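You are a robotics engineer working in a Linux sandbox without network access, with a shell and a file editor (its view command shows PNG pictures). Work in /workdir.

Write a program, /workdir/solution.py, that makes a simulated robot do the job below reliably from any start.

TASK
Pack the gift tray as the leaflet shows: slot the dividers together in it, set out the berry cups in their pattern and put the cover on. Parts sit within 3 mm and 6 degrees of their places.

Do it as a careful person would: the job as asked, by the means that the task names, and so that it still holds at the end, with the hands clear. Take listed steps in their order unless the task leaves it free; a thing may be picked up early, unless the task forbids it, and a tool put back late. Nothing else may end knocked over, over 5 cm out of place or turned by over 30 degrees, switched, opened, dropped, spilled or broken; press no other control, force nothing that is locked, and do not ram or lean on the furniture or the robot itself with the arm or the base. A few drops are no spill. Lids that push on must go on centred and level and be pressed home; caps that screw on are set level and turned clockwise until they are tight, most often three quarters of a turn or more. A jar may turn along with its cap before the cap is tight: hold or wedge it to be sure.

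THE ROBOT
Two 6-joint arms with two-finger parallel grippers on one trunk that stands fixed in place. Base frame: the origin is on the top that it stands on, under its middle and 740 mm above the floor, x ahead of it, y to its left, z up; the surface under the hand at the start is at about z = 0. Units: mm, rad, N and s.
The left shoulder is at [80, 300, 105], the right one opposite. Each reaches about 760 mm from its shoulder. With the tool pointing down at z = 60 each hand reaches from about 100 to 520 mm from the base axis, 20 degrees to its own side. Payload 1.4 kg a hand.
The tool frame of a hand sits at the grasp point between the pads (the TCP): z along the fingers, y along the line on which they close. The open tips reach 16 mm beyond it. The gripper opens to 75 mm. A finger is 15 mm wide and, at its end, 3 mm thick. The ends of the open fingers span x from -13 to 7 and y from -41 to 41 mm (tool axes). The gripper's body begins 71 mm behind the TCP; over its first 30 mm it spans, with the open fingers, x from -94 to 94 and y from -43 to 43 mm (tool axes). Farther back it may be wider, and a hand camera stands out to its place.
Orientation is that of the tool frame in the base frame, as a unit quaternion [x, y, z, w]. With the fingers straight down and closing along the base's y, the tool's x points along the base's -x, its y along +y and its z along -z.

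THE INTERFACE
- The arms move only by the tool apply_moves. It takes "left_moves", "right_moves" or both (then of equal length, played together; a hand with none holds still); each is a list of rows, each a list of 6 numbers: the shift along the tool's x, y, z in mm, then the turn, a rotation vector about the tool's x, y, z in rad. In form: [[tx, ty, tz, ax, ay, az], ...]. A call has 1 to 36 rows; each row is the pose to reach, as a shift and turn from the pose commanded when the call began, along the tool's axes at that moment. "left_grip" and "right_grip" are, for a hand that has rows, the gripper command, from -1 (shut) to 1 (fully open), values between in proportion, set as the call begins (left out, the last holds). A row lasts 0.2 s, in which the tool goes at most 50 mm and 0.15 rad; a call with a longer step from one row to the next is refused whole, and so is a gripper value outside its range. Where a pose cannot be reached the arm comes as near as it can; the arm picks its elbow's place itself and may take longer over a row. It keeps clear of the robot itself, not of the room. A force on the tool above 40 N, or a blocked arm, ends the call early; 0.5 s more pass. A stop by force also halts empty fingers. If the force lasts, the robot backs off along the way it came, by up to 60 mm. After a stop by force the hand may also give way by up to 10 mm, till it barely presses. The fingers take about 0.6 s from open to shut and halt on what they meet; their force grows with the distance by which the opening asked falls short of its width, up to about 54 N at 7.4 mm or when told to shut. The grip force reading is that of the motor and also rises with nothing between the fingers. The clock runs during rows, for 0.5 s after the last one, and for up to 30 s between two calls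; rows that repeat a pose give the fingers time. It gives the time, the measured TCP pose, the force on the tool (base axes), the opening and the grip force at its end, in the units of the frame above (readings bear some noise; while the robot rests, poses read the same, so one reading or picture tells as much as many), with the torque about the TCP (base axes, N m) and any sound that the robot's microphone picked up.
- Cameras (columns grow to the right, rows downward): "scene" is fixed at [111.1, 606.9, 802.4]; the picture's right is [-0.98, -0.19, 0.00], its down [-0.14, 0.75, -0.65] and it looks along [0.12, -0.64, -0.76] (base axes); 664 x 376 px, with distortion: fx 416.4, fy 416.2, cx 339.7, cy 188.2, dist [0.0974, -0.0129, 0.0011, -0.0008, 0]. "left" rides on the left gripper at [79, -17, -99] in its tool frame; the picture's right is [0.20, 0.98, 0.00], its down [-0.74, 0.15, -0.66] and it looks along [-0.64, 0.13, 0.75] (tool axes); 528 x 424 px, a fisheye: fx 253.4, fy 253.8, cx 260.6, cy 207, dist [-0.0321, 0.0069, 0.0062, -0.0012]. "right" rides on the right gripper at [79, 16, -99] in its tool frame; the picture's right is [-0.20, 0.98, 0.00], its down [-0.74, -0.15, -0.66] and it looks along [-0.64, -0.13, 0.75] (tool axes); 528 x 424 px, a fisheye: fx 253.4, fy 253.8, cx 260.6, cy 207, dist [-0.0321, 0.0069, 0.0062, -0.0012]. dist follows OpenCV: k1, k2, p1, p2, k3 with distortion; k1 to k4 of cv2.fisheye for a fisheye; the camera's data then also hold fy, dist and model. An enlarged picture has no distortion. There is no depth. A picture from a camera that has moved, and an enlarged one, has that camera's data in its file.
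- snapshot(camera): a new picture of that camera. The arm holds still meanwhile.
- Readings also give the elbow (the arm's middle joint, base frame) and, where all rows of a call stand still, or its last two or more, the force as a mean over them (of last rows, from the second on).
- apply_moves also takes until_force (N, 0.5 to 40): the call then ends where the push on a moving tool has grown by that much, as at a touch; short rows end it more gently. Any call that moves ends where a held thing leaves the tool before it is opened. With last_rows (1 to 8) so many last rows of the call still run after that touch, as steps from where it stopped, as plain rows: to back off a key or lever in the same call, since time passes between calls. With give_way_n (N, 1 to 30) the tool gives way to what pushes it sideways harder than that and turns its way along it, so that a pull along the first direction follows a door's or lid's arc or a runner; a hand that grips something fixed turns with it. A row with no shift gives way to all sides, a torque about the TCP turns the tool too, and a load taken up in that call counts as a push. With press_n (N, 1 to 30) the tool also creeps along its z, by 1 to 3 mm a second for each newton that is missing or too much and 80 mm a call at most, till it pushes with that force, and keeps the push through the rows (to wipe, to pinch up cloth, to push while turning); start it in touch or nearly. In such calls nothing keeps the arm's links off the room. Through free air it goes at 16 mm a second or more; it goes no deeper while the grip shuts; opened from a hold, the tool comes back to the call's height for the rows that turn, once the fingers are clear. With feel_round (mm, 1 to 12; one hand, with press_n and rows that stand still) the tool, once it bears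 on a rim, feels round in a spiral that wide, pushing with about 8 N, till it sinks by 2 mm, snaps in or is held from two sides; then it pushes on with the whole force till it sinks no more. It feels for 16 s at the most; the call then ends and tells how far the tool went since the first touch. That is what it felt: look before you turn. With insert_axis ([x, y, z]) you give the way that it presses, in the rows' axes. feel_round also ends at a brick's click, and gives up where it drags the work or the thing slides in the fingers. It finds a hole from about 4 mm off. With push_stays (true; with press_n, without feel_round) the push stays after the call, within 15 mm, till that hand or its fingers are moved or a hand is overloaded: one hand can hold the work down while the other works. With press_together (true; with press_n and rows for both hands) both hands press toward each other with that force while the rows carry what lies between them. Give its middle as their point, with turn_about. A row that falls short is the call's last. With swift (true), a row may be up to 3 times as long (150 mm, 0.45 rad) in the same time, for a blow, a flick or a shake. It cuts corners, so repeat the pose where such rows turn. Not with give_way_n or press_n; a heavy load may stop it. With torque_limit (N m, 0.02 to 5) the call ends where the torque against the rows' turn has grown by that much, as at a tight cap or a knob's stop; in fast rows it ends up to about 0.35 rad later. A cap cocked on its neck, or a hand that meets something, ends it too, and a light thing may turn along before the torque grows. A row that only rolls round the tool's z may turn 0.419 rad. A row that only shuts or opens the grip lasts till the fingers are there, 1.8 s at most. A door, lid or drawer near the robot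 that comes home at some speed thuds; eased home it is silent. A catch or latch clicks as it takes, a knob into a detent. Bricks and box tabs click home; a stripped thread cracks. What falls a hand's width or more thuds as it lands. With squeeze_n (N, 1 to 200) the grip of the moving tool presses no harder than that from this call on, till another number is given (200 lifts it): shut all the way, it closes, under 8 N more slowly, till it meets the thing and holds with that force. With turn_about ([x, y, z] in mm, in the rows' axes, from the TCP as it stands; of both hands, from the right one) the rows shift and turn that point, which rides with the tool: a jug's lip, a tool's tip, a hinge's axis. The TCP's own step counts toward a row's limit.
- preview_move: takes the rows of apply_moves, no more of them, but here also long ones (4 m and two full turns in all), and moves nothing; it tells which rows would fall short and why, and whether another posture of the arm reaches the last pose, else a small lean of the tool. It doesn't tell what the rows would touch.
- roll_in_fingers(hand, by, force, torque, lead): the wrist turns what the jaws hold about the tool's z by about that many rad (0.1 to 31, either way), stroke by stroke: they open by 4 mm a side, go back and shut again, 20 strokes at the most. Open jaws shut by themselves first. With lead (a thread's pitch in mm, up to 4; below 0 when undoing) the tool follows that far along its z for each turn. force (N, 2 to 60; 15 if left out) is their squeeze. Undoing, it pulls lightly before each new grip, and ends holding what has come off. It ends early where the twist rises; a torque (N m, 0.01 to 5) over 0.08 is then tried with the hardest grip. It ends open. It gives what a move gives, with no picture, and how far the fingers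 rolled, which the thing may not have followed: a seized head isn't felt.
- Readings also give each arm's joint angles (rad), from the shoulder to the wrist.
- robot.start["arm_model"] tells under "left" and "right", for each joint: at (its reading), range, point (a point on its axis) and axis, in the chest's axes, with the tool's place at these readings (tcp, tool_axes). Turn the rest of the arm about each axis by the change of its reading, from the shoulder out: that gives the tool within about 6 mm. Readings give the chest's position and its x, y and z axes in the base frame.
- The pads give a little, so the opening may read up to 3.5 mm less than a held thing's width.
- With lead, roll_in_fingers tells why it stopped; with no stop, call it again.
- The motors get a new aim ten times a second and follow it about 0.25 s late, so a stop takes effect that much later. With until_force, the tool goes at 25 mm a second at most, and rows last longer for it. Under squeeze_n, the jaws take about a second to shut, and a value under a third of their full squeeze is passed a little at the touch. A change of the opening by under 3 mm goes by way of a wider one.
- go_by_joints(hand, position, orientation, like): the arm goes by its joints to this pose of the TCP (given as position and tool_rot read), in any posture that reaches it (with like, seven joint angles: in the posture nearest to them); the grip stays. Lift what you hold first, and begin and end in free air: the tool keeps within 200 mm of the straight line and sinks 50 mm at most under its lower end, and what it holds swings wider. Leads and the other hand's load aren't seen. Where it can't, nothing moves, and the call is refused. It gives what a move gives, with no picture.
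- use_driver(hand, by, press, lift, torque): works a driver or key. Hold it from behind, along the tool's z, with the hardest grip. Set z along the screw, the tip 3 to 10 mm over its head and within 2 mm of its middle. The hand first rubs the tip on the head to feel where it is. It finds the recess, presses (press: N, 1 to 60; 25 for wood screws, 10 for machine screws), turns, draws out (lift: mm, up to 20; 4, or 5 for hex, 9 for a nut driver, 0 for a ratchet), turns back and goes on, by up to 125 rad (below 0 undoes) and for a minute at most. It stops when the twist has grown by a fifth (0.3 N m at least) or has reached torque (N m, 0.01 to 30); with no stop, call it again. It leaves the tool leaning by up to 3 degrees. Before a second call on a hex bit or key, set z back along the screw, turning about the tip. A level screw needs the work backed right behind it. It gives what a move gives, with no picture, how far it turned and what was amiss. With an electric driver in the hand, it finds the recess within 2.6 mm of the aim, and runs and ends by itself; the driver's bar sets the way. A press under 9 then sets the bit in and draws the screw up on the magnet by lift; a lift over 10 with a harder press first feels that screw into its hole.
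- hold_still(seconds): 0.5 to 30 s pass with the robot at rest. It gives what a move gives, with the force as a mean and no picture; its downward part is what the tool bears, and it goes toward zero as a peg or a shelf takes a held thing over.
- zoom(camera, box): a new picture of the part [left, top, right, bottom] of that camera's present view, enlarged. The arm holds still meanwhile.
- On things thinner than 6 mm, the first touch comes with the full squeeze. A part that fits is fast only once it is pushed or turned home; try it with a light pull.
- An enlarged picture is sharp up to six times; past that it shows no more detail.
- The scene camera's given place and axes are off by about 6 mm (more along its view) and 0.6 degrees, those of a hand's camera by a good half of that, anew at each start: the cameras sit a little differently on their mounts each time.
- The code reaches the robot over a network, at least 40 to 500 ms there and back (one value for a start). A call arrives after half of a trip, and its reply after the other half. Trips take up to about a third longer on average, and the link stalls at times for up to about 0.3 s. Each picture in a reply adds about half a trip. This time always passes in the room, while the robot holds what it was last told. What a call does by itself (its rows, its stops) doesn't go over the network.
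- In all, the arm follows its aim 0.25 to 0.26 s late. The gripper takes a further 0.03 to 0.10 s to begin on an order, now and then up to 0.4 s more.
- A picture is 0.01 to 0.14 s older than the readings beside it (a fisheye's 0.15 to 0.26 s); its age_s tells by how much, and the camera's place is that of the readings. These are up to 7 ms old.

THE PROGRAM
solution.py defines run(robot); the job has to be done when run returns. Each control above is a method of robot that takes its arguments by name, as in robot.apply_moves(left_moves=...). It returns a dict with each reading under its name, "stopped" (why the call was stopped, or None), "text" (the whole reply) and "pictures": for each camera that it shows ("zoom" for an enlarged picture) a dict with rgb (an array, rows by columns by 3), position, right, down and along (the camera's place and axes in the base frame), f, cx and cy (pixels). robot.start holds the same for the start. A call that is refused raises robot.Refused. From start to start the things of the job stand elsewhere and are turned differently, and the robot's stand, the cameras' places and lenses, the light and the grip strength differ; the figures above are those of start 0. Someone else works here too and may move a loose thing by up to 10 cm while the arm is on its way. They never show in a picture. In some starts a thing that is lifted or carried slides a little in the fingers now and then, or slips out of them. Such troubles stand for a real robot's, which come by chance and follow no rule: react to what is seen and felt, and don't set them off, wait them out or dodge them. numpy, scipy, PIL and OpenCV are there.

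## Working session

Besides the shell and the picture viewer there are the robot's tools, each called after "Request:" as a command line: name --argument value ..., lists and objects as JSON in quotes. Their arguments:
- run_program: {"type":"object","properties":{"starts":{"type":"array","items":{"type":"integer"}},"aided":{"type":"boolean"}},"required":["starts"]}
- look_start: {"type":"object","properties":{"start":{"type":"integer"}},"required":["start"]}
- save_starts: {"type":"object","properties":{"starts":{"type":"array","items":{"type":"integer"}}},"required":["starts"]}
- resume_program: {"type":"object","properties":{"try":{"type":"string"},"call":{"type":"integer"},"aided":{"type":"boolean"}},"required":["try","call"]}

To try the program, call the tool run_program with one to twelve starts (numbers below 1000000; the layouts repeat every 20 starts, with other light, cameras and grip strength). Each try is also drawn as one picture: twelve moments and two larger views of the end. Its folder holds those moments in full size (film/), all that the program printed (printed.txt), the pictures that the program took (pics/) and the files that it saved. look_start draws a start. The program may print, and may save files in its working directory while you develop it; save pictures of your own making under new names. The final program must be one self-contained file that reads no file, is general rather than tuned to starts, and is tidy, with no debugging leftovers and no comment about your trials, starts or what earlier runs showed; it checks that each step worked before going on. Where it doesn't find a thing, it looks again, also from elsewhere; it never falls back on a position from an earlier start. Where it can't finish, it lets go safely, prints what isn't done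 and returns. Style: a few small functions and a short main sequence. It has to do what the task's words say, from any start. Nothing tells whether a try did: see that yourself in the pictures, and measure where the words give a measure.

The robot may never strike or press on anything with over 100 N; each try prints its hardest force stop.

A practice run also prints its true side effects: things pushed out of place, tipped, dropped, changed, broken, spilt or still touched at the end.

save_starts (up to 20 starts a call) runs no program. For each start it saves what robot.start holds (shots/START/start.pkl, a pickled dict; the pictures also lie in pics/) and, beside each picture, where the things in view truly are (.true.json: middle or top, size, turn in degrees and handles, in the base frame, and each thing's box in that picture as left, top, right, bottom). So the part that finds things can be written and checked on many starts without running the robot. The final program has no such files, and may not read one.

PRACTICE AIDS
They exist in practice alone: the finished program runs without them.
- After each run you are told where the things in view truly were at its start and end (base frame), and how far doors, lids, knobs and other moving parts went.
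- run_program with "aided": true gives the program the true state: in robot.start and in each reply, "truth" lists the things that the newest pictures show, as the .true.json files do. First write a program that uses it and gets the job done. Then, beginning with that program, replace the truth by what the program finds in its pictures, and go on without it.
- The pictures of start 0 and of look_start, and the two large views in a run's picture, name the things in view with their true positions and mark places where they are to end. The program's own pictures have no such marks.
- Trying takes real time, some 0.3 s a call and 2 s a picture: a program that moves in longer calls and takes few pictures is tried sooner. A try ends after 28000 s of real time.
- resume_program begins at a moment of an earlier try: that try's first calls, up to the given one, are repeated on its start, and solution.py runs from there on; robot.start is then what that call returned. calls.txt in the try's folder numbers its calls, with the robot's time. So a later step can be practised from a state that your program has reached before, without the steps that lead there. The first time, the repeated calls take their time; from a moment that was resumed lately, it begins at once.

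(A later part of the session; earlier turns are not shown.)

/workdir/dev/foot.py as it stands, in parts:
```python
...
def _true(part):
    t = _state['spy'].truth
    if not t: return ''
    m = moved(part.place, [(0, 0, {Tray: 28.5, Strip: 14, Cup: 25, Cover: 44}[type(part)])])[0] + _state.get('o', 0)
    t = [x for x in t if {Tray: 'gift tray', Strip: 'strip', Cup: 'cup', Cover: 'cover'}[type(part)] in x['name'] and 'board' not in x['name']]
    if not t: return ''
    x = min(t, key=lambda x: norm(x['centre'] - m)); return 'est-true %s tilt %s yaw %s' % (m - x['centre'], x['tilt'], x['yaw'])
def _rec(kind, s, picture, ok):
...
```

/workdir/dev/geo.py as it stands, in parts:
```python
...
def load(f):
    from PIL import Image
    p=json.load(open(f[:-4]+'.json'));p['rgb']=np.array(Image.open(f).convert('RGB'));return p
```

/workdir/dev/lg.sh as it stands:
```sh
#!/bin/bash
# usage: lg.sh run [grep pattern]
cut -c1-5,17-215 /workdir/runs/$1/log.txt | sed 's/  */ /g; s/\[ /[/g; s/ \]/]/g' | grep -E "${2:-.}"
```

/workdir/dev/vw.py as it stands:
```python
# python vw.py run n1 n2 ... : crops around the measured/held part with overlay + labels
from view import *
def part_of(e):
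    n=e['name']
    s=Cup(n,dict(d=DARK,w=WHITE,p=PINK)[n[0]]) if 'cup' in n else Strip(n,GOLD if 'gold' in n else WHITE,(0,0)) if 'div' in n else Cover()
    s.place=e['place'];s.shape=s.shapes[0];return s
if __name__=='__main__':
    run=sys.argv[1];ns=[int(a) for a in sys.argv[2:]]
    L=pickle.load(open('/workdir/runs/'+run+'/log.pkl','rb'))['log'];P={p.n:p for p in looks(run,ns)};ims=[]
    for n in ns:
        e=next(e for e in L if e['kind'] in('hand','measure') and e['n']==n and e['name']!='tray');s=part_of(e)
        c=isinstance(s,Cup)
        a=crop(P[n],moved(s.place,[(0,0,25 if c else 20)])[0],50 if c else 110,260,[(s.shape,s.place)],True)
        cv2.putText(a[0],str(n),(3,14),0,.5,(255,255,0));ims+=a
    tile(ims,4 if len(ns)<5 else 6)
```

```bash
cd /workdir/dev && ./lg.sh 017_start1 | awk '{n=substr($1,2)+0} (n>=144&&n<=197)||(n>=223&&n<=274)' | grep -vE 'measure pink|found' | sed 's/shares/sh/; s/est-true/ET/; s/measure //; s/share /sh /' | cut -c1-175
```

```text
[144 look l sh 0.89 0.86 jump [-0.13 -0.04 -0.28 0.04 0.05 -0.06] at [4. 8. 164.] tray [-0.43 0.44 0.1] ET [-0.43 -0.56 -0.5] tilt 0 yaw -90.0
[144 white divider True sh 0.63 [-1.57 29.4 17.19 -0.69 -0.01 0.07] ET [-0.57 0.57 0.19] tilt 0 yaw 0.0
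[144 white divider True sh 0.45 [-1.55 29.31 16.98 -0.65 0.02 0.14] ET [-0.55 0.47 -0.02] tilt 0 yaw 0.0
[144 white divider True sh 0.88 [-0.52 -28.22 17.16 -1.17 -0.03 0.01] ET [-0.53 0.06 0.15] tilt 0 yaw 180.0
[144 white divider True sh 0.50 [-0.46 -28.15 16.95 -0.98 0. 0.04] ET [-0.46 0.09 -0.06] tilt 0 yaw 180.0
[144 INSPECT True
[144 PICK dark cup [-156. -140. -0. 0. -0. -0.] 24 goals
[147 look l sh 0.51 0.65 jump [-0.31 0.88 -1. 0.28 0.15 -0.13] at [-155. -137. 122.] tray [-0.29 0.37 0.06] ET [-0.29 -0.63 -0.49] tilt 0 yaw -90.0
[147 dark cup True sh 1.00 score 0.72 [-155.04 -139.14 -0.01 -0. -0. -45.] ET [-0.04 -0.14 -0.01] tilt 0 yaw -34.0
[147 FAILED something has been moved
[150 look r sh 0.88 0.61 jump [-0.66 0.24 0.07 0.14 -0.11 -0.05] at [-30. -298. 155.] tray [0.17 0.53 0.05] ET [0.17 -0.47 -0.49] tilt 0 yaw -90.0
[152 look r sh 0.86 0.67 jump [-0. -0.34 0.21 -0.17 -0.09 0.07] at [-65. -266. 163.] tray [0.58 -0.12 0.09] ET [0.58 -1.12 -0.49] tilt 0 yaw -90.0
[152 PICK dark cup [-155. -139. -0. -0. -0. -45.] 24 goals
[155 look r sh 0.36 0.54 jump [0.28 -1. -1.06 -0.35 -0.13 -0.16] at [-158. -144. 124.] tray [-0.11 -0.2 -0.09] ET [-0.11 -1.2 -0.5] tilt 0 yaw -90.0
[155 dark cup True sh 1.00 score 0.62 [-154.75 -138.58 -0.01 -0. -0. 60.] ET [0.25 0.42 -0.01] tilt 0 yaw -34.0
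[157 look r sh 0.00 0.00 jump [0. 0. 0. -0. -0. 0.] at [-156. -142. 71.] tray [-0.11 -0.2 -0.09] ET [-0.11 -1.2 -0.5] tilt 0 yaw -90.0
[157 dark cup True sh 1.00 score 0.67 [-153.49 -138.87 -0.01 -0. 0. 60.] ET [1.51 0.13 -0.01] tilt 0 yaw -34.0
[165 look r sh 0.43 0.40 jump [-1.24 -0.86 -0.99 -0.15 0.14 0.1] at [-157. -144. 91.] tray [0.07 -0.46 -0.21] ET [0.07 -1.46 -0.5] tilt 0 yaw -90.0
[165 inhand None sh 0.00 w 35.8 [-17.13 0. -36.71 0. 30. 0.] place [-155.44 -141.26 50.32 -0.33 0.29 60.51] ET [-1.4 -1.08 0.31] tilt 1 yaw -34.0
[165 PUT dark cup 24 right tilt 30
[169 look r sh 0.56 0.57 jump [1.75 -0.06 -0.35 -0.03 -0.14 -0.05] at [-1. -4. 106.] tray [-0.28 0.46 0.07] ET [-0.28 -0.54 -0.5] tilt 0 yaw -90.0
[169 inhand None sh 0.00 w 35.8 [-17.13 0. -36.71 0. 30. 0.] place [1.26 -1.58 65.26 -0.45 0.31 44.66] ET [-1.69 -1.35 -0.74] tilt 1 yaw -50.0
[175 look r sh 0.52 0.68 jump [-0.84 0.29 -0.58 0. 0.02 0.11] at [-4. -3. 57.] tray [-0.17 0.55 0.13] ET [-0.17 -0.45 -0.49] tilt 0 yaw -90.0
[175 inhand None sh 0.00 w 35.8 [-17.13 0. -36.71 0. 30. 0.] place [-2.13 -0.41 16.51 -0.34 0.37 45.16] ET [-1.04 -1.22 -0.49] tilt 1 yaw -49.0
[181 look r sh 0.53 0.65 jump [-0.64 -0.1 -0.58 -0.08 0. 0.07] at [-4. -1. 62.] tray [-0.13 0.5 0.13] ET [-0.13 -0.5 -0.49] tilt 0 yaw -90.0
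[181 inhand None sh 0.00 w 35.8 [-17.13 0. -36.71 0. 30. 0.] place [-2.14 1.5 21.48 0.2 0.21 45.46] ET [-1.02 -1.54 -0.53] tilt 0 yaw -49.0
[184 look r sh 0.53 0.68 jump [-0.63 0.1 -0.33 -0.04 0.02 0.07] at [-3. -2. 62.] tray [-0.07 0.59 0.16] ET [-0.07 -0.41 -0.49] tilt 0 yaw -90.0
[184 inhand None sh 0.00 w 35.8 [-17.13 0. -36.71 0. 30. 0.] place [-0.33 0.97 21.9 0.08 0. 45.24] ET [-1.32 -1.06 -1.1] tilt 0 yaw -49.0
[186 look r sh 0.51 0.67 jump [-0.11 -0.35 -0.58 -0.08 0.04 -0.] at [-3. -3. 57.] tray [-0.14 0.62 0.16] ET [-0.14 -0.38 -0.49] tilt 0 yaw -90.0
[186 inhand None sh 0.00 w 35.8 [-17.13 0. -36.71 0. 30. 0.] place [-0.86 -0.32 16.3 -0.1 0.13 45.24] ET [-0.83 -1.27 -0.7] tilt 0 yaw -49.0
[189 look r sh 0.58 0.66 jump [0.79 0.03 1.03 0.12 -0.07 -0.08] at [-4. -3. 110.] tray [-0.27 0.71 0.13] ET [-0.27 -0.29 -0.49] tilt 0 yaw -90.0
[189 dark cup True sh 1.00 score 0.42 [-1.57 -0.88 17.01 0. -0. 45.13] ET [-1.57 -1.88 0.01] tilt 0 yaw -49.0
[189 PICK dark cup [-2. -1. 17. 0. -0. 45.] 24 goals
[192 look r sh 0.51 0.69 jump [-0.84 0.11 0.49 0.06 0.06 0.09] at [-4. -6. 122.] tray [-0.06 0.54 0.19] ET [-0.06 -0.46 -0.49] tilt 0 yaw -90.0
[192 dark cup True sh 1.00 score 0.40 [-0.84 -0.99 17.01 0. -0. 45.19] ET [-0.84 -1.99 0.01] tilt 0 yaw -49.0
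[192 cover False sh 0.10 [108.57 254.45 12.01 0.07 -0.16 89.95] ET [-1.48 -0.66 0.01] tilt 0 yaw -90.0
[192 FAILED something has been moved
[195 look l sh 0.59 0.61 jump [-0.14 0.85 0.43 0.04 -0.12 0.16] at [82. 258. 160.] tray [-0.14 0.52 0.11] ET [-0.14 -0.48 -0.49] tilt 0 yaw -90.0
[197 look l sh 0.56 0.00 jump [0.19 -0.59 -0.02 -0.06 -0.02 -0.08] at [91. 237. 162.] tray [-0.14 0.52 0.11] ET [-0.14 -0.48 -0.49] tilt 0 yaw -90.0
[197 cover True sh 0.88 [109.83 254.88 12.99 -0.2 -0.12 89.97] ET [-0.33 -0.08 0.99] tilt 0 yaw -90.0
[197 DONE dark cup [0. 0.] 0.86
[197 PICK white cup [-141. -335. -0. -0. 0. 0.] 24 goals
[223 look l sh 0.81 0.73 jump [-0.01 0.24 0.08 0.01 -0.02 0.07] at [-3. 56. 108.] tray [-0.42 0.4 -0.01] ET [-0.42 -0.6 -0.49] tilt 0 yaw -90.0
[223 white cup True sh 1.00 score 0.81 [-1.94 57.95 17.01 0. 0. -135.01] ET [0.06 -0.05 0.01] tilt 0 yaw -36.0
[223 DONE white cup [0. 57.] 0.81
[223 PICK white cup [37. -334. 12. -0. -0. 0.] 24 goals
[226 look l sh 0.63 0.00 jump [-0.15 0.31 -0.75 0.14 -0.02 -0.09] at [37. -328. 126.] tray [-0.42 0.4 -0.01] ET [-0.42 -0.6 -0.49] tilt 0 yaw -90.0
[226 white cup True sh 1.00 score 0.88 [36.96 -333.3 11.98 -0. -0. -90.] ET [-0.04 0.7 -0.02] tilt 0 yaw 92.0
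[226 white cup True sh 1.00 score 0.81 [165.67 -360.49 11.99 -0. 0. -0.] ET [-2.33 1.51 -0.01] tilt 0 yaw 21.0
[226 white cup True sh 1.00 score 0.74 [96.57 -405.68 -0. 0. 0. 0.] ET [-0.43 2.32 -0.] tilt 0 yaw -170.0
[228 look l sh 0.58 0.00 jump [0.01 0.17 -0.49 0.07 -0.03 -0.02] at [35. -328. 80.] tray [-0.42 0.4 -0.01] ET [-0.42 -0.6 -0.49] tilt 0 yaw -90.0
[228 white cup True sh 1.00 score 0.75 [35.93 -330.19 11.98 0. -0. -90.] ET [-1.07 3.81 -0.02] tilt 0 yaw 92.0
[228 white cup True sh 1.00 score 0.82 [163.2 -357.8 11.99 -0. -0. -0.] ET [-4.8 4.2 -0.01] tilt 0 yaw 21.0
[239 look l sh 0.70 0.00 jump [-0.15 0.52 -0.75 0.14 0.08 0.01] at [34. -325. 105.] tray [-0.42 0.4 -0.01] ET [-0.42 -0.6 -0.49] tilt 0 yaw -90.0
[239 inhand None sh 0.00 w 35.8 [-16.97 0. -37.14 0. 30. 0.] place [34.14 -328.92 64.24 0.12 0.45 -90.01] ET [0.24 5.92 -1.76] tilt 1 yaw 90.0
[239 PUT white cup 24 left tilt 30
[241 look l sh 0.63 0.44 jump [-0.35 0.16 -0.62 -0.01 0.13 0.05] at [52. -4. 108.] tray [-0.61 0.55 0.13] ET [-0.61 -0.45 -0.49] tilt 0 yaw -90.0
[241 inhand None sh 1.00 w 35.8 [-16.74 -0.62 -36.48 0.06 30.34 -0.02] place [55.02 -1.72 68.25 -0.26 0.66 45.06] ET [-3.77 -4.51 -0.76] tilt 1 yaw -135.0
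[247 look l sh 0.43 0.40 jump [0.2 -0.09 -0.08 0.01 -0.01 -0.04] at [52. -2. 61.] tray [-0.32 0.7 -0.02] ET [-0.32 -0.3 -0.49] tilt 0 yaw -90.0
[247 inhand None sh 1.00 w 35.8 [-16.75 -0.6 -36.48 0.06 30.33 -0.02] place [54.83 0.59 20.67 0.23 0.26 44.92] ET [-3.03 -5.46 -1.33] tilt 2 yaw -135.0
[251 look l sh 0.43 0.37 jump [0.06 -0.07 0.01 -0.02 0.01 -0.01] at [53. -2. 62.] tray [-0.47 0.93 -0.07] ET [-0.47 -0.07 -0.49] tilt 0 yaw -90.0
[251 inhand None sh 1.00 w 35.8 [-16.73 -0.71 -36.49 0.07 30.38 -0.02] place [56.58 0.38 21.88 0.02 0.02 44.89] ET [-3.4 -4.63 -1.12] tilt 2 yaw -135.0
[253 look l sh 0.40 0.34 jump [-0.06 0.13 -0.1 0.04 0.03 -0.01] at [52. -2. 56.] tray [-0.37 0.77 -0.12] ET [-0.37 -0.23 -0.49] tilt 0 yaw -90.0
[253 inhand None sh 1.00 w 35.8 [-16.73 -0.73 -36.51 0.07 30.39 -0.02] place [55.44 0.79 16.43 0.1 0.08 44.92] ET [-3.51 -5.24 -1.57] tilt 2 yaw -135.0
[256 look l sh 0.65 0.46 jump [-0.07 0.13 0.23 -0.02 0. 0.02] at [51. -1. 107.] tray [-0.61 0.55 0.04] ET [-0.61 -0.45 -0.49] tilt 0 yaw -90.0
[256 white cup True sh 1.00 score 0.48 [58.38 4.12 17.01 0. -0. 45.04] ET [-1.62 -2.88 0.01] tilt 0 yaw -135.0
[256 PICK white cup [58. 4. 17. 0. -0. 45.] 24 goals
[259 look l sh 0.57 0.57 jump [0.02 0.06 -0.1 0.09 -0.03 -0.03] at [54. 8. 126.] tray [-0.7 0.61 0.07] ET [-0.7 -0.39 -0.49] tilt 0 yaw -90.0
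[259 white cup True sh 1.00 score 0.57 [57.97 8.43 17.01 0. -0. -44.93] ET [-2.03 1.43 0.01] tilt 0 yaw -135.0
[259 FAILED something is in the way of the white cup
[259 PICK white cup [58. 8. 17. 0. -0. -45.] 24 goals
[262 look l sh 0.78 0.77 jump [-0.06 -0.03 -0.13 0.03 -0.01 -0.09] at [56. 8. 124.] tray [-0.37 0.66 0.05] ET [-0.37 -0.34 -0.49] tilt 0 yaw -90.0
[262 white cup True sh 1.00 score 0.67 [59.95 6.79 17.01 0. -0. 15.05] ET [-0.05 -0.21 0.01] tilt 0 yaw -135.0
[262 cover True sh 0.79 [108.37 251.86 13.2 -0.13 -0.04 90.07] ET [-1.72 -3.09 1.2] tilt 0 yaw -90.0
[264 look l sh 0.74 0.70 jump [0.2 -0.05 -0. -0.06 -0.05 0.03] at [58. 7. 90.] tray [-0.38 0.78 0.03] ET [-0.38 -0.22 -0.49] tilt 0 yaw -90.0
[264 white cup True sh 1.00 score 0.64 [59.44 6.43 17.01 0. -0. 15.03] ET [-0.56 -0.57 0.01] tilt 0 yaw -135.0
[264 cover True sh 0.73 [107.94 251.08 13.36 0.1 -0.11 90.25] ET [-2.06 -4.02 1.36] tilt 0 yaw -90.0
[270 FAILED the white cup is not in the hand
[272 look l sh 0.67 0.91 jump [0.43 0.15 -0.3 -0. -0.07 0.] at [70. 5. 165.] tray [-0.34 -1.21 -0.17] ET [0.66 -0.21 -0.49] tilt 0 yaw -90.0
[274 look l sh 0.79 0.72 jump [-0.1 -0.1 0.47 -0.03 -0.06 0.04] at [63. 14. 166.] tray [-0.53 -1.44 -0.15] ET [0.47 -0.44 -0.49] tilt 0 yaw -90.0
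[274 PICK white cup [60. 2. 17. 0. 0. 0.] 24 goals
```

```bash
cd /workdir/dev && python vw.py 017_start1 147 155 157 189 192 256 259 262 264 631 669 677
```

```text
Traceback (most recent call last):
  File "/workdir/dev/vw.py", line 11, in <module>
    e=next(e for e in L if e['kind'] in('hand','measure') and e['n']==n and e['name']!='tray');s=part_of(e)
StopIteration
```

```bash
cd /workdir/dev && ./lg.sh 017_start1 | awk '{n=substr($1,2)+0} (n>=301&&n<=339)||(n>=457&&n<=485)||(n>=629&&n<=631)' | grep -vE 'found|cover' | sed 's/shares/sh/; s/est-true/ET/; s/measure //; s/share /sh /; /look/s/ tray .*//' | cut -c1-165; python - <<'E'
import pickle,numpy as np
D=pickle.load(open('/workdir/runs/017_start1/log.pkl','rb'))
for e in D['log']:
    if e['kind']=='call' and e['name']!='snapshot' and (264<e['n']<271 or 306<e['n']<316 or 470<e['n']<480): r=e['r'];s='left' if 'left_moves' in e['kw'] else 'right';print(e['n'],s,r.get(s+'_position'),r.get(s+'_force'),r.get(s+'_width'))
E
```

```text
[301 look l sh 0.66 0.79 jump [0.16 0.09 -0.08 -0.02 -0.05 0.03] at [56. 1. 111.]
[301 white cup True sh 1.00 score 0.75 [55.84 -1.45 17.01 -0. -0. 59.82] ET [-0.16 -0.45 0.01] tilt 0 yaw -119.0
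[301 DONE white cup [57. 0.] 0.30
[301 PICK white cup [163. -358. 12. -0. -0. -0.] 24 goals
[304 look l sh 0.56 0.00 jump [-0.28 1.1 -6.07 0.59 0.59 0.14] at [160. -353. 124.]
[304 white cup True sh 1.00 score 0.85 [166.45 -360.74 11.99 0. -0. -45.] ET [-1.55 1.26 -0.01] tilt 0 yaw 21.0
[304 pink cup True sh 1.00 score 0.89 [171.93 -295.12 11.98 -0. -0. 0.] ET [-0.07 -2.12 -0.02] tilt 0 yaw -136.0
[304 white cup True sh 1.00 score 0.93 [99.26 -406.03 -0.01 0. 0. -0.] ET [2.26 1.97 -0.01] tilt 0 yaw -170.0
[306 look l sh 0.58 0.00 jump [0.05 -0.86 2.75 -0.3 -0.23 -0.05] at [164. -357. 89.]
[306 white cup True sh 1.00 score 0.88 [164.23 -358.24 11.98 0. -0. -45.] ET [-3.78 3.76 -0.02] tilt 0 yaw 21.0
[306 pink cup True sh 1.00 score 0.88 [169.77 -293.19 11.97 -0. -0. 0.] ET [-2.23 -0.19 -0.03] tilt 0 yaw -136.0
[306 white cup True sh 1.00 score 0.87 [98.06 -404.92 -0.02 0. 0. -0.] ET [1.06 3.08 -0.02] tilt 0 yaw -170.0
[315 FAILED the hand does not get to the white cup
[315 PICK white cup [164. -358. 12. 0. -0. -45.] 24 goals
[318 look l sh 0.59 0.00 jump [-0.31 1.31 -5.02 0.56 0.48 0.1] at [158. -352. 109.]
[318 white cup True sh 1.00 score 0.87 [165.35 -359.72 11.98 0. -0. -45.] ET [-2.65 2.28 -0.02] tilt 0 yaw 21.0
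[318 pink cup True sh 1.00 score 0.87 [171.04 -295.02 11.96 -0. -0. 0.] ET [-0.96 -2.02 -0.04] tilt 0 yaw -136.0
[318 white cup True sh 1.00 score 0.85 [99.17 -405.2 -0.03 0. 0. -0.] ET [2.17 2.8 -0.03] tilt 0 yaw -170.0
[321 look l sh 0.59 0.00 jump [0.14 -0.97 2.79 -0.33 -0.25 -0.04] at [162. -357. 87.]
[321 white cup True sh 1.00 score 0.84 [164.16 -357.72 11.97 0. -0. -45.] ET [-3.84 4.28 -0.03] tilt 0 yaw 21.0
[321 pink cup True sh 1.00 score 0.87 [169.79 -293.1 11.95 -0. -0. 0.] ET [-2.21 -0.1 -0.05] tilt 0 yaw -136.0
[321 white cup True sh 1.00 score 0.80 [97.99 -404.7 -0.03 0. 0. -0.] ET [0.99 3.3 -0.03] tilt 0 yaw -170.0
[333 FAILED the white cup is not in the hand
[337 look r sh 0.35 0.46 jump [-0.43 -1.67 -1.23 0.18 0.29 -0.33] at [101. -422. 128.]
[339 look r sh 0.66 0.57 jump [-0.28 1.33 0.16 0.03 -0.03 0.28] at [151. -381. 164.]
[339 PICK white cup [98. -405. -0. 0. 0. -0.] 24 goals
[457 look r sh 0.72 0.59 jump [0.02 -0.3 -0.43 -0.09 0.03 -0.02] at [-3. -60. 110.]
[457 white cup True sh 1.00 score 0.68 [-1.43 -58.76 17.01 0. -0. 44.79] ET [-1.43 -0.76 0.01] tilt 0 yaw -150.0
[457 DONE white cup [0. -57.] 0.36
[457 PICK pink cup [173. -293. 12. -0. -0. 0.] 24 goals
[460 look r sh 0.64 0.60 jump [-0.6 -0.4 1.34 0.15 -0.03 -0.09] at [168. -297. 126.]
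[460 pink cup True sh 1.00 score 0.92 [170.93 -293.02 11.92 -0. -0. 30.] ET [-1.08 -0.02 -0.08] tilt 0 yaw -136.0
[462 look r sh 0.56 0.58 jump [-0.3 -0.28 -0.97 -0.06 0.12 -0.02] at [167. -297. 83.]
[462 pink cup True sh 1.00 score 0.81 [168.36 -294.42 11.92 -0. -0. 30.] ET [-3.64 -1.41 -0.08] tilt 0 yaw -136.0
[470 look r sh 0.67 0.60 jump [-0.13 0.3 0.45 0.04 -0.06 0.05] at [164. -297. 102.]
[470 inhand None sh 0.00 w 34.6 [-23.01 0. -33.72 0. 40. 0.] place [166.9 -295.22 61.64 -0.08 0.45 30.] ET [-2.92 -2.14 0.64] tilt 0 yaw -135.0
[470 PUT pink cup 24 right tilt 40
[472 look r sh 0.63 0.51 jump [-0.22 0.56 0.9 -0.03 -0.23 0.15] at [54. 49. 109.]
[472 inhand None sh 0.00 w 34.6 [-23.01 0. -33.72 0. 40. 0.] place [56.02 52.79 67.94 -0.28 0.03 59.88] ET [-2.03 -3.11 -0.06] tilt 1 yaw -105.0
[478 look r sh 0.00 0.00 jump [0. 0. 0. -0. -0. -0.] at [54. 51. 63.]
[478 inhand None sh 0.00 w 34.6 [-23.01 0. -33.72 0. 40. 0.] place [55.82 54.34 22.12 -0.13 0.19 59.76] ET [-1.14 -3.57 1.12] tilt 0 yaw -105.0
[478 NOT HOME 1.3
[480 look r sh 0.65 0.53 jump [0.66 0.67 1.15 0.19 -0.13 -0.04] at [54. 52. 115.]
[480 inhand None sh 0.00 w 34.6 [-23.01 0. -33.72 0. 40. 0.] place [55.78 55.31 74.13 0.16 -0.34 59.82] ET [-2.31 -3.82 0.13] tilt 0 yaw -105.0
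[483 look r sh 0.65 0.51 jump [-0.24 -0.1 -1.97 -0.2 0.14 -0.01] at [53. 51. 111.]
[483 inhand None sh 0.00 w 34.6 [-23.01 0. -33.72 0. 40. 0.] place [54.97 54.28 70.79 -0.02 0.13 60.03] ET [-1.99 -3.69 -0.21] tilt 0 yaw -105.0
[483 NOT HOME 13.5
[485 look r sh 0.64 0.53 jump [0. -0.06 0.54 0.03 -0.02 -0.01] at [53. 50. 118.]
[485 inhand None sh 0.00 w 34.6 [-23.01 0. -33.72 0. 40. 0.] place [54.74 54.12 77.38 0.26 -0.29 59.99] ET [-1.3 -3.04 2.38] tilt 0 yaw -105.0
[629 look l sh 0.79 0.67 jump [0.14 0.22 -0.04 0.06 0.02 0.06] at [10. -2. 166.]
[631 look l sh 0.91 0.68 jump [0.45 -0.57 0.54 -0.04 -0.18 -0.08] at [3. 7. 166.]
[631 dark cup True sh 1.00 score 0.64 [1.79 -2.91 17.02 0. -0. 44.88] ET [-0.21 0.09 0.02] tilt 0 yaw -51.0
[631 dark cup True sh 1.00 score 0.71 [2.07 -3.02 17.02 0. -0. 44.88] ET [0.06 -0.02 0.02] tilt 0 yaw -51.0
[631 white cup True sh 1.00 score 0.62 [55.5 -1.06 17.02 0. -0. 59.88] ET [-0.5 -0.06 0.02] tilt 0 yaw -119.0
[631 white cup True sh 1.00 score 0.66 [55.92 -0.88 17.02 0. -0. 59.88] ET [-0.09 0.12 0.02] tilt 0 yaw -119.0
[631 pink cup True sh 1.00 score 0.77 [-58.23 55.33 17.01 0. -0. -45.12] ET [0.77 0.32 0.01] tilt 0 yaw -7.0
[631 pink cup True sh 1.00 score 0.69 [-58.82 55.07 17.01 0. -0. -45.12] ET [0.18 0.07 0.01] tilt 0 yaw -7.0
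[631 white cup True sh 1.00 score 0.71 [-0.32 -57.54 17.01 0. -0. 44.88] ET [-0.32 0.46 0.01] tilt 0 yaw -150.0
[631 white cup True sh 1.00 score 0.77 [-0.39 -57.78 17.01 0. -0. 44.88] ET [-0.39 0.21 0.01] tilt 0 yaw -150.0
[631 pink cup True sh 1.00 score 0.44 [55.01 57.17 17.02 0. -0. 44.88] ET [0.01 1.17 0.02] tilt 0 yaw -31.0
[631 pink cup True sh 1.00 score 0.33 [55.55 56.14 17.02 0. -0. 44.88] ET [0.55 0.14 0.02] tilt 0 yaw -31.0
[631 white cup True sh 1.00 score 0.69 [-53.62 1.18 17.01 0. -0. 44.88] ET [0.38 0.18 0.01] tilt 0 yaw 176.0
[631 white cup True sh 1.00 score 0.71 [-54.13 1.18 17.01 0. -0. 44.88] ET [-0.13 0.18 0.01] tilt 0 yaw 176.0
[631 pink cup True sh 1.00 score 0.68 [55.42 -58.44 17.01 0. -0. 44.88] ET [-0.58 -0.44 0.01] tilt 0 yaw 119.0
[631 pink cup True sh 1.00 score 0.71 [55.73 -58.26 17.01 0. -0. 44.88] ET [-0.27 -0.26 0.01] tilt 0 yaw 119.0
[631 white cup True sh 1.00 score 0.66 [-1.77 56.91 17.02 0. 0. -135.12] ET [0.23 -0.09 0.02] tilt 0 yaw -36.0
[631 white cup True sh 1.00 score 0.61 [-1.64 56.59 17.02 0. 0. -135.12] ET [0.36 -0.41 0.02] tilt 0 yaw -36.0
[631 pink cup True sh 1.00 score 0.75 [-57.2 -58.06 17.01 0. -0. -45.12] ET [-0.2 -0.06 0.01] tilt 0 yaw -63.0
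[631 pink cup True sh 1.00 score 0.76 [-57.86 -58.49 17.01 0. -0. -45.12] ET [-0.86 -0.49 0.01] tilt 0 yaw -63.0
[631 INSPECT False
[631 PICK white cup [-54. 1. 17. 0. -0. 45.] 180 goals
265 left [348.4, 180.7, 75.8] [0.1, -0.2, 0.4] 58.0
266 left [347.3, 181.1, 58.6] [-0.5, -0.5, 0.0] 58.0
267 left [348.8, 180.7, 58.8] [0.1, -0.8, -0.1] 58.0
268 left [348.3, 182.4, 59.1] [0.2, 0.6, 1.3] 41.8
269 left [347.8, 182.7, 112.1] [1.2, -0.4, 0.1] 17.5
270 left [347.8, 182.6, 111.9] [0.6, 0.2, 0.1] 46.1
307 left [446.1, -183.5, 79.1] [-2.7, 4.2, -1.2] 57.5
308 left [447.0, -185.9, 87.5] [1.8, -1.8, 1.8] 57.5
309 left [447.5, -184.6, 84.8] [2.7, -3.0, 1.4] 57.5
310 left [445.4, -185.4, 59.4] [-1.5, 0.5, -0.3] 57.5
311 left [445.5, -185.3, 57.5] [1.0, -3.6, 0.6] 57.5
312 left [445.3, -186.2, 60.3] [2.7, -2.6, 0.3] 57.5
313 left [444.1, -184.7, 60.2] [1.5, -2.4, 0.2] 57.5
314 left [443.1, -184.3, 58.5] [-2.9, 3.3, -2.1] 57.5
315 left [443.9, -183.0, 102.5] [1.9, -3.2, 0.5] 57.5
471 right [348.4, 223.6, 109.7] [-1.2, -1.9, -0.9] 34.6
473 right [347.6, 226.0, 59.7] [0.4, 0.0, 0.0] 34.6
474 right [348.1, 225.6, 59.2] [0.2, -0.5, 1.0] 34.6
475 right [346.7, 225.2, 61.7] [1.8, 3.1, 0.0] 34.6
476 right [348.0, 224.7, 60.4] [-1.0, -0.6, -0.1] 34.6
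477 right [348.1, 226.2, 63.8] [1.7, 3.5, -0.1] 34.6
479 right [348.3, 224.9, 115.0] [0.0, -1.2, 0.3] 34.6
```

```bash
cd /workdir && ls && wc -l src/*.py
```

```text
dev
m.png
main.py
mont.py
pics
runs
shots
solution.py
src
start0
tab.py
   98 src/a_geometry.py
  234 src/b_picture.py
  173 src/c_arm.py
  238 src/d_parts.py
  106 src/e_bench.py
  320 src/f_steps.py
 1169 total
```

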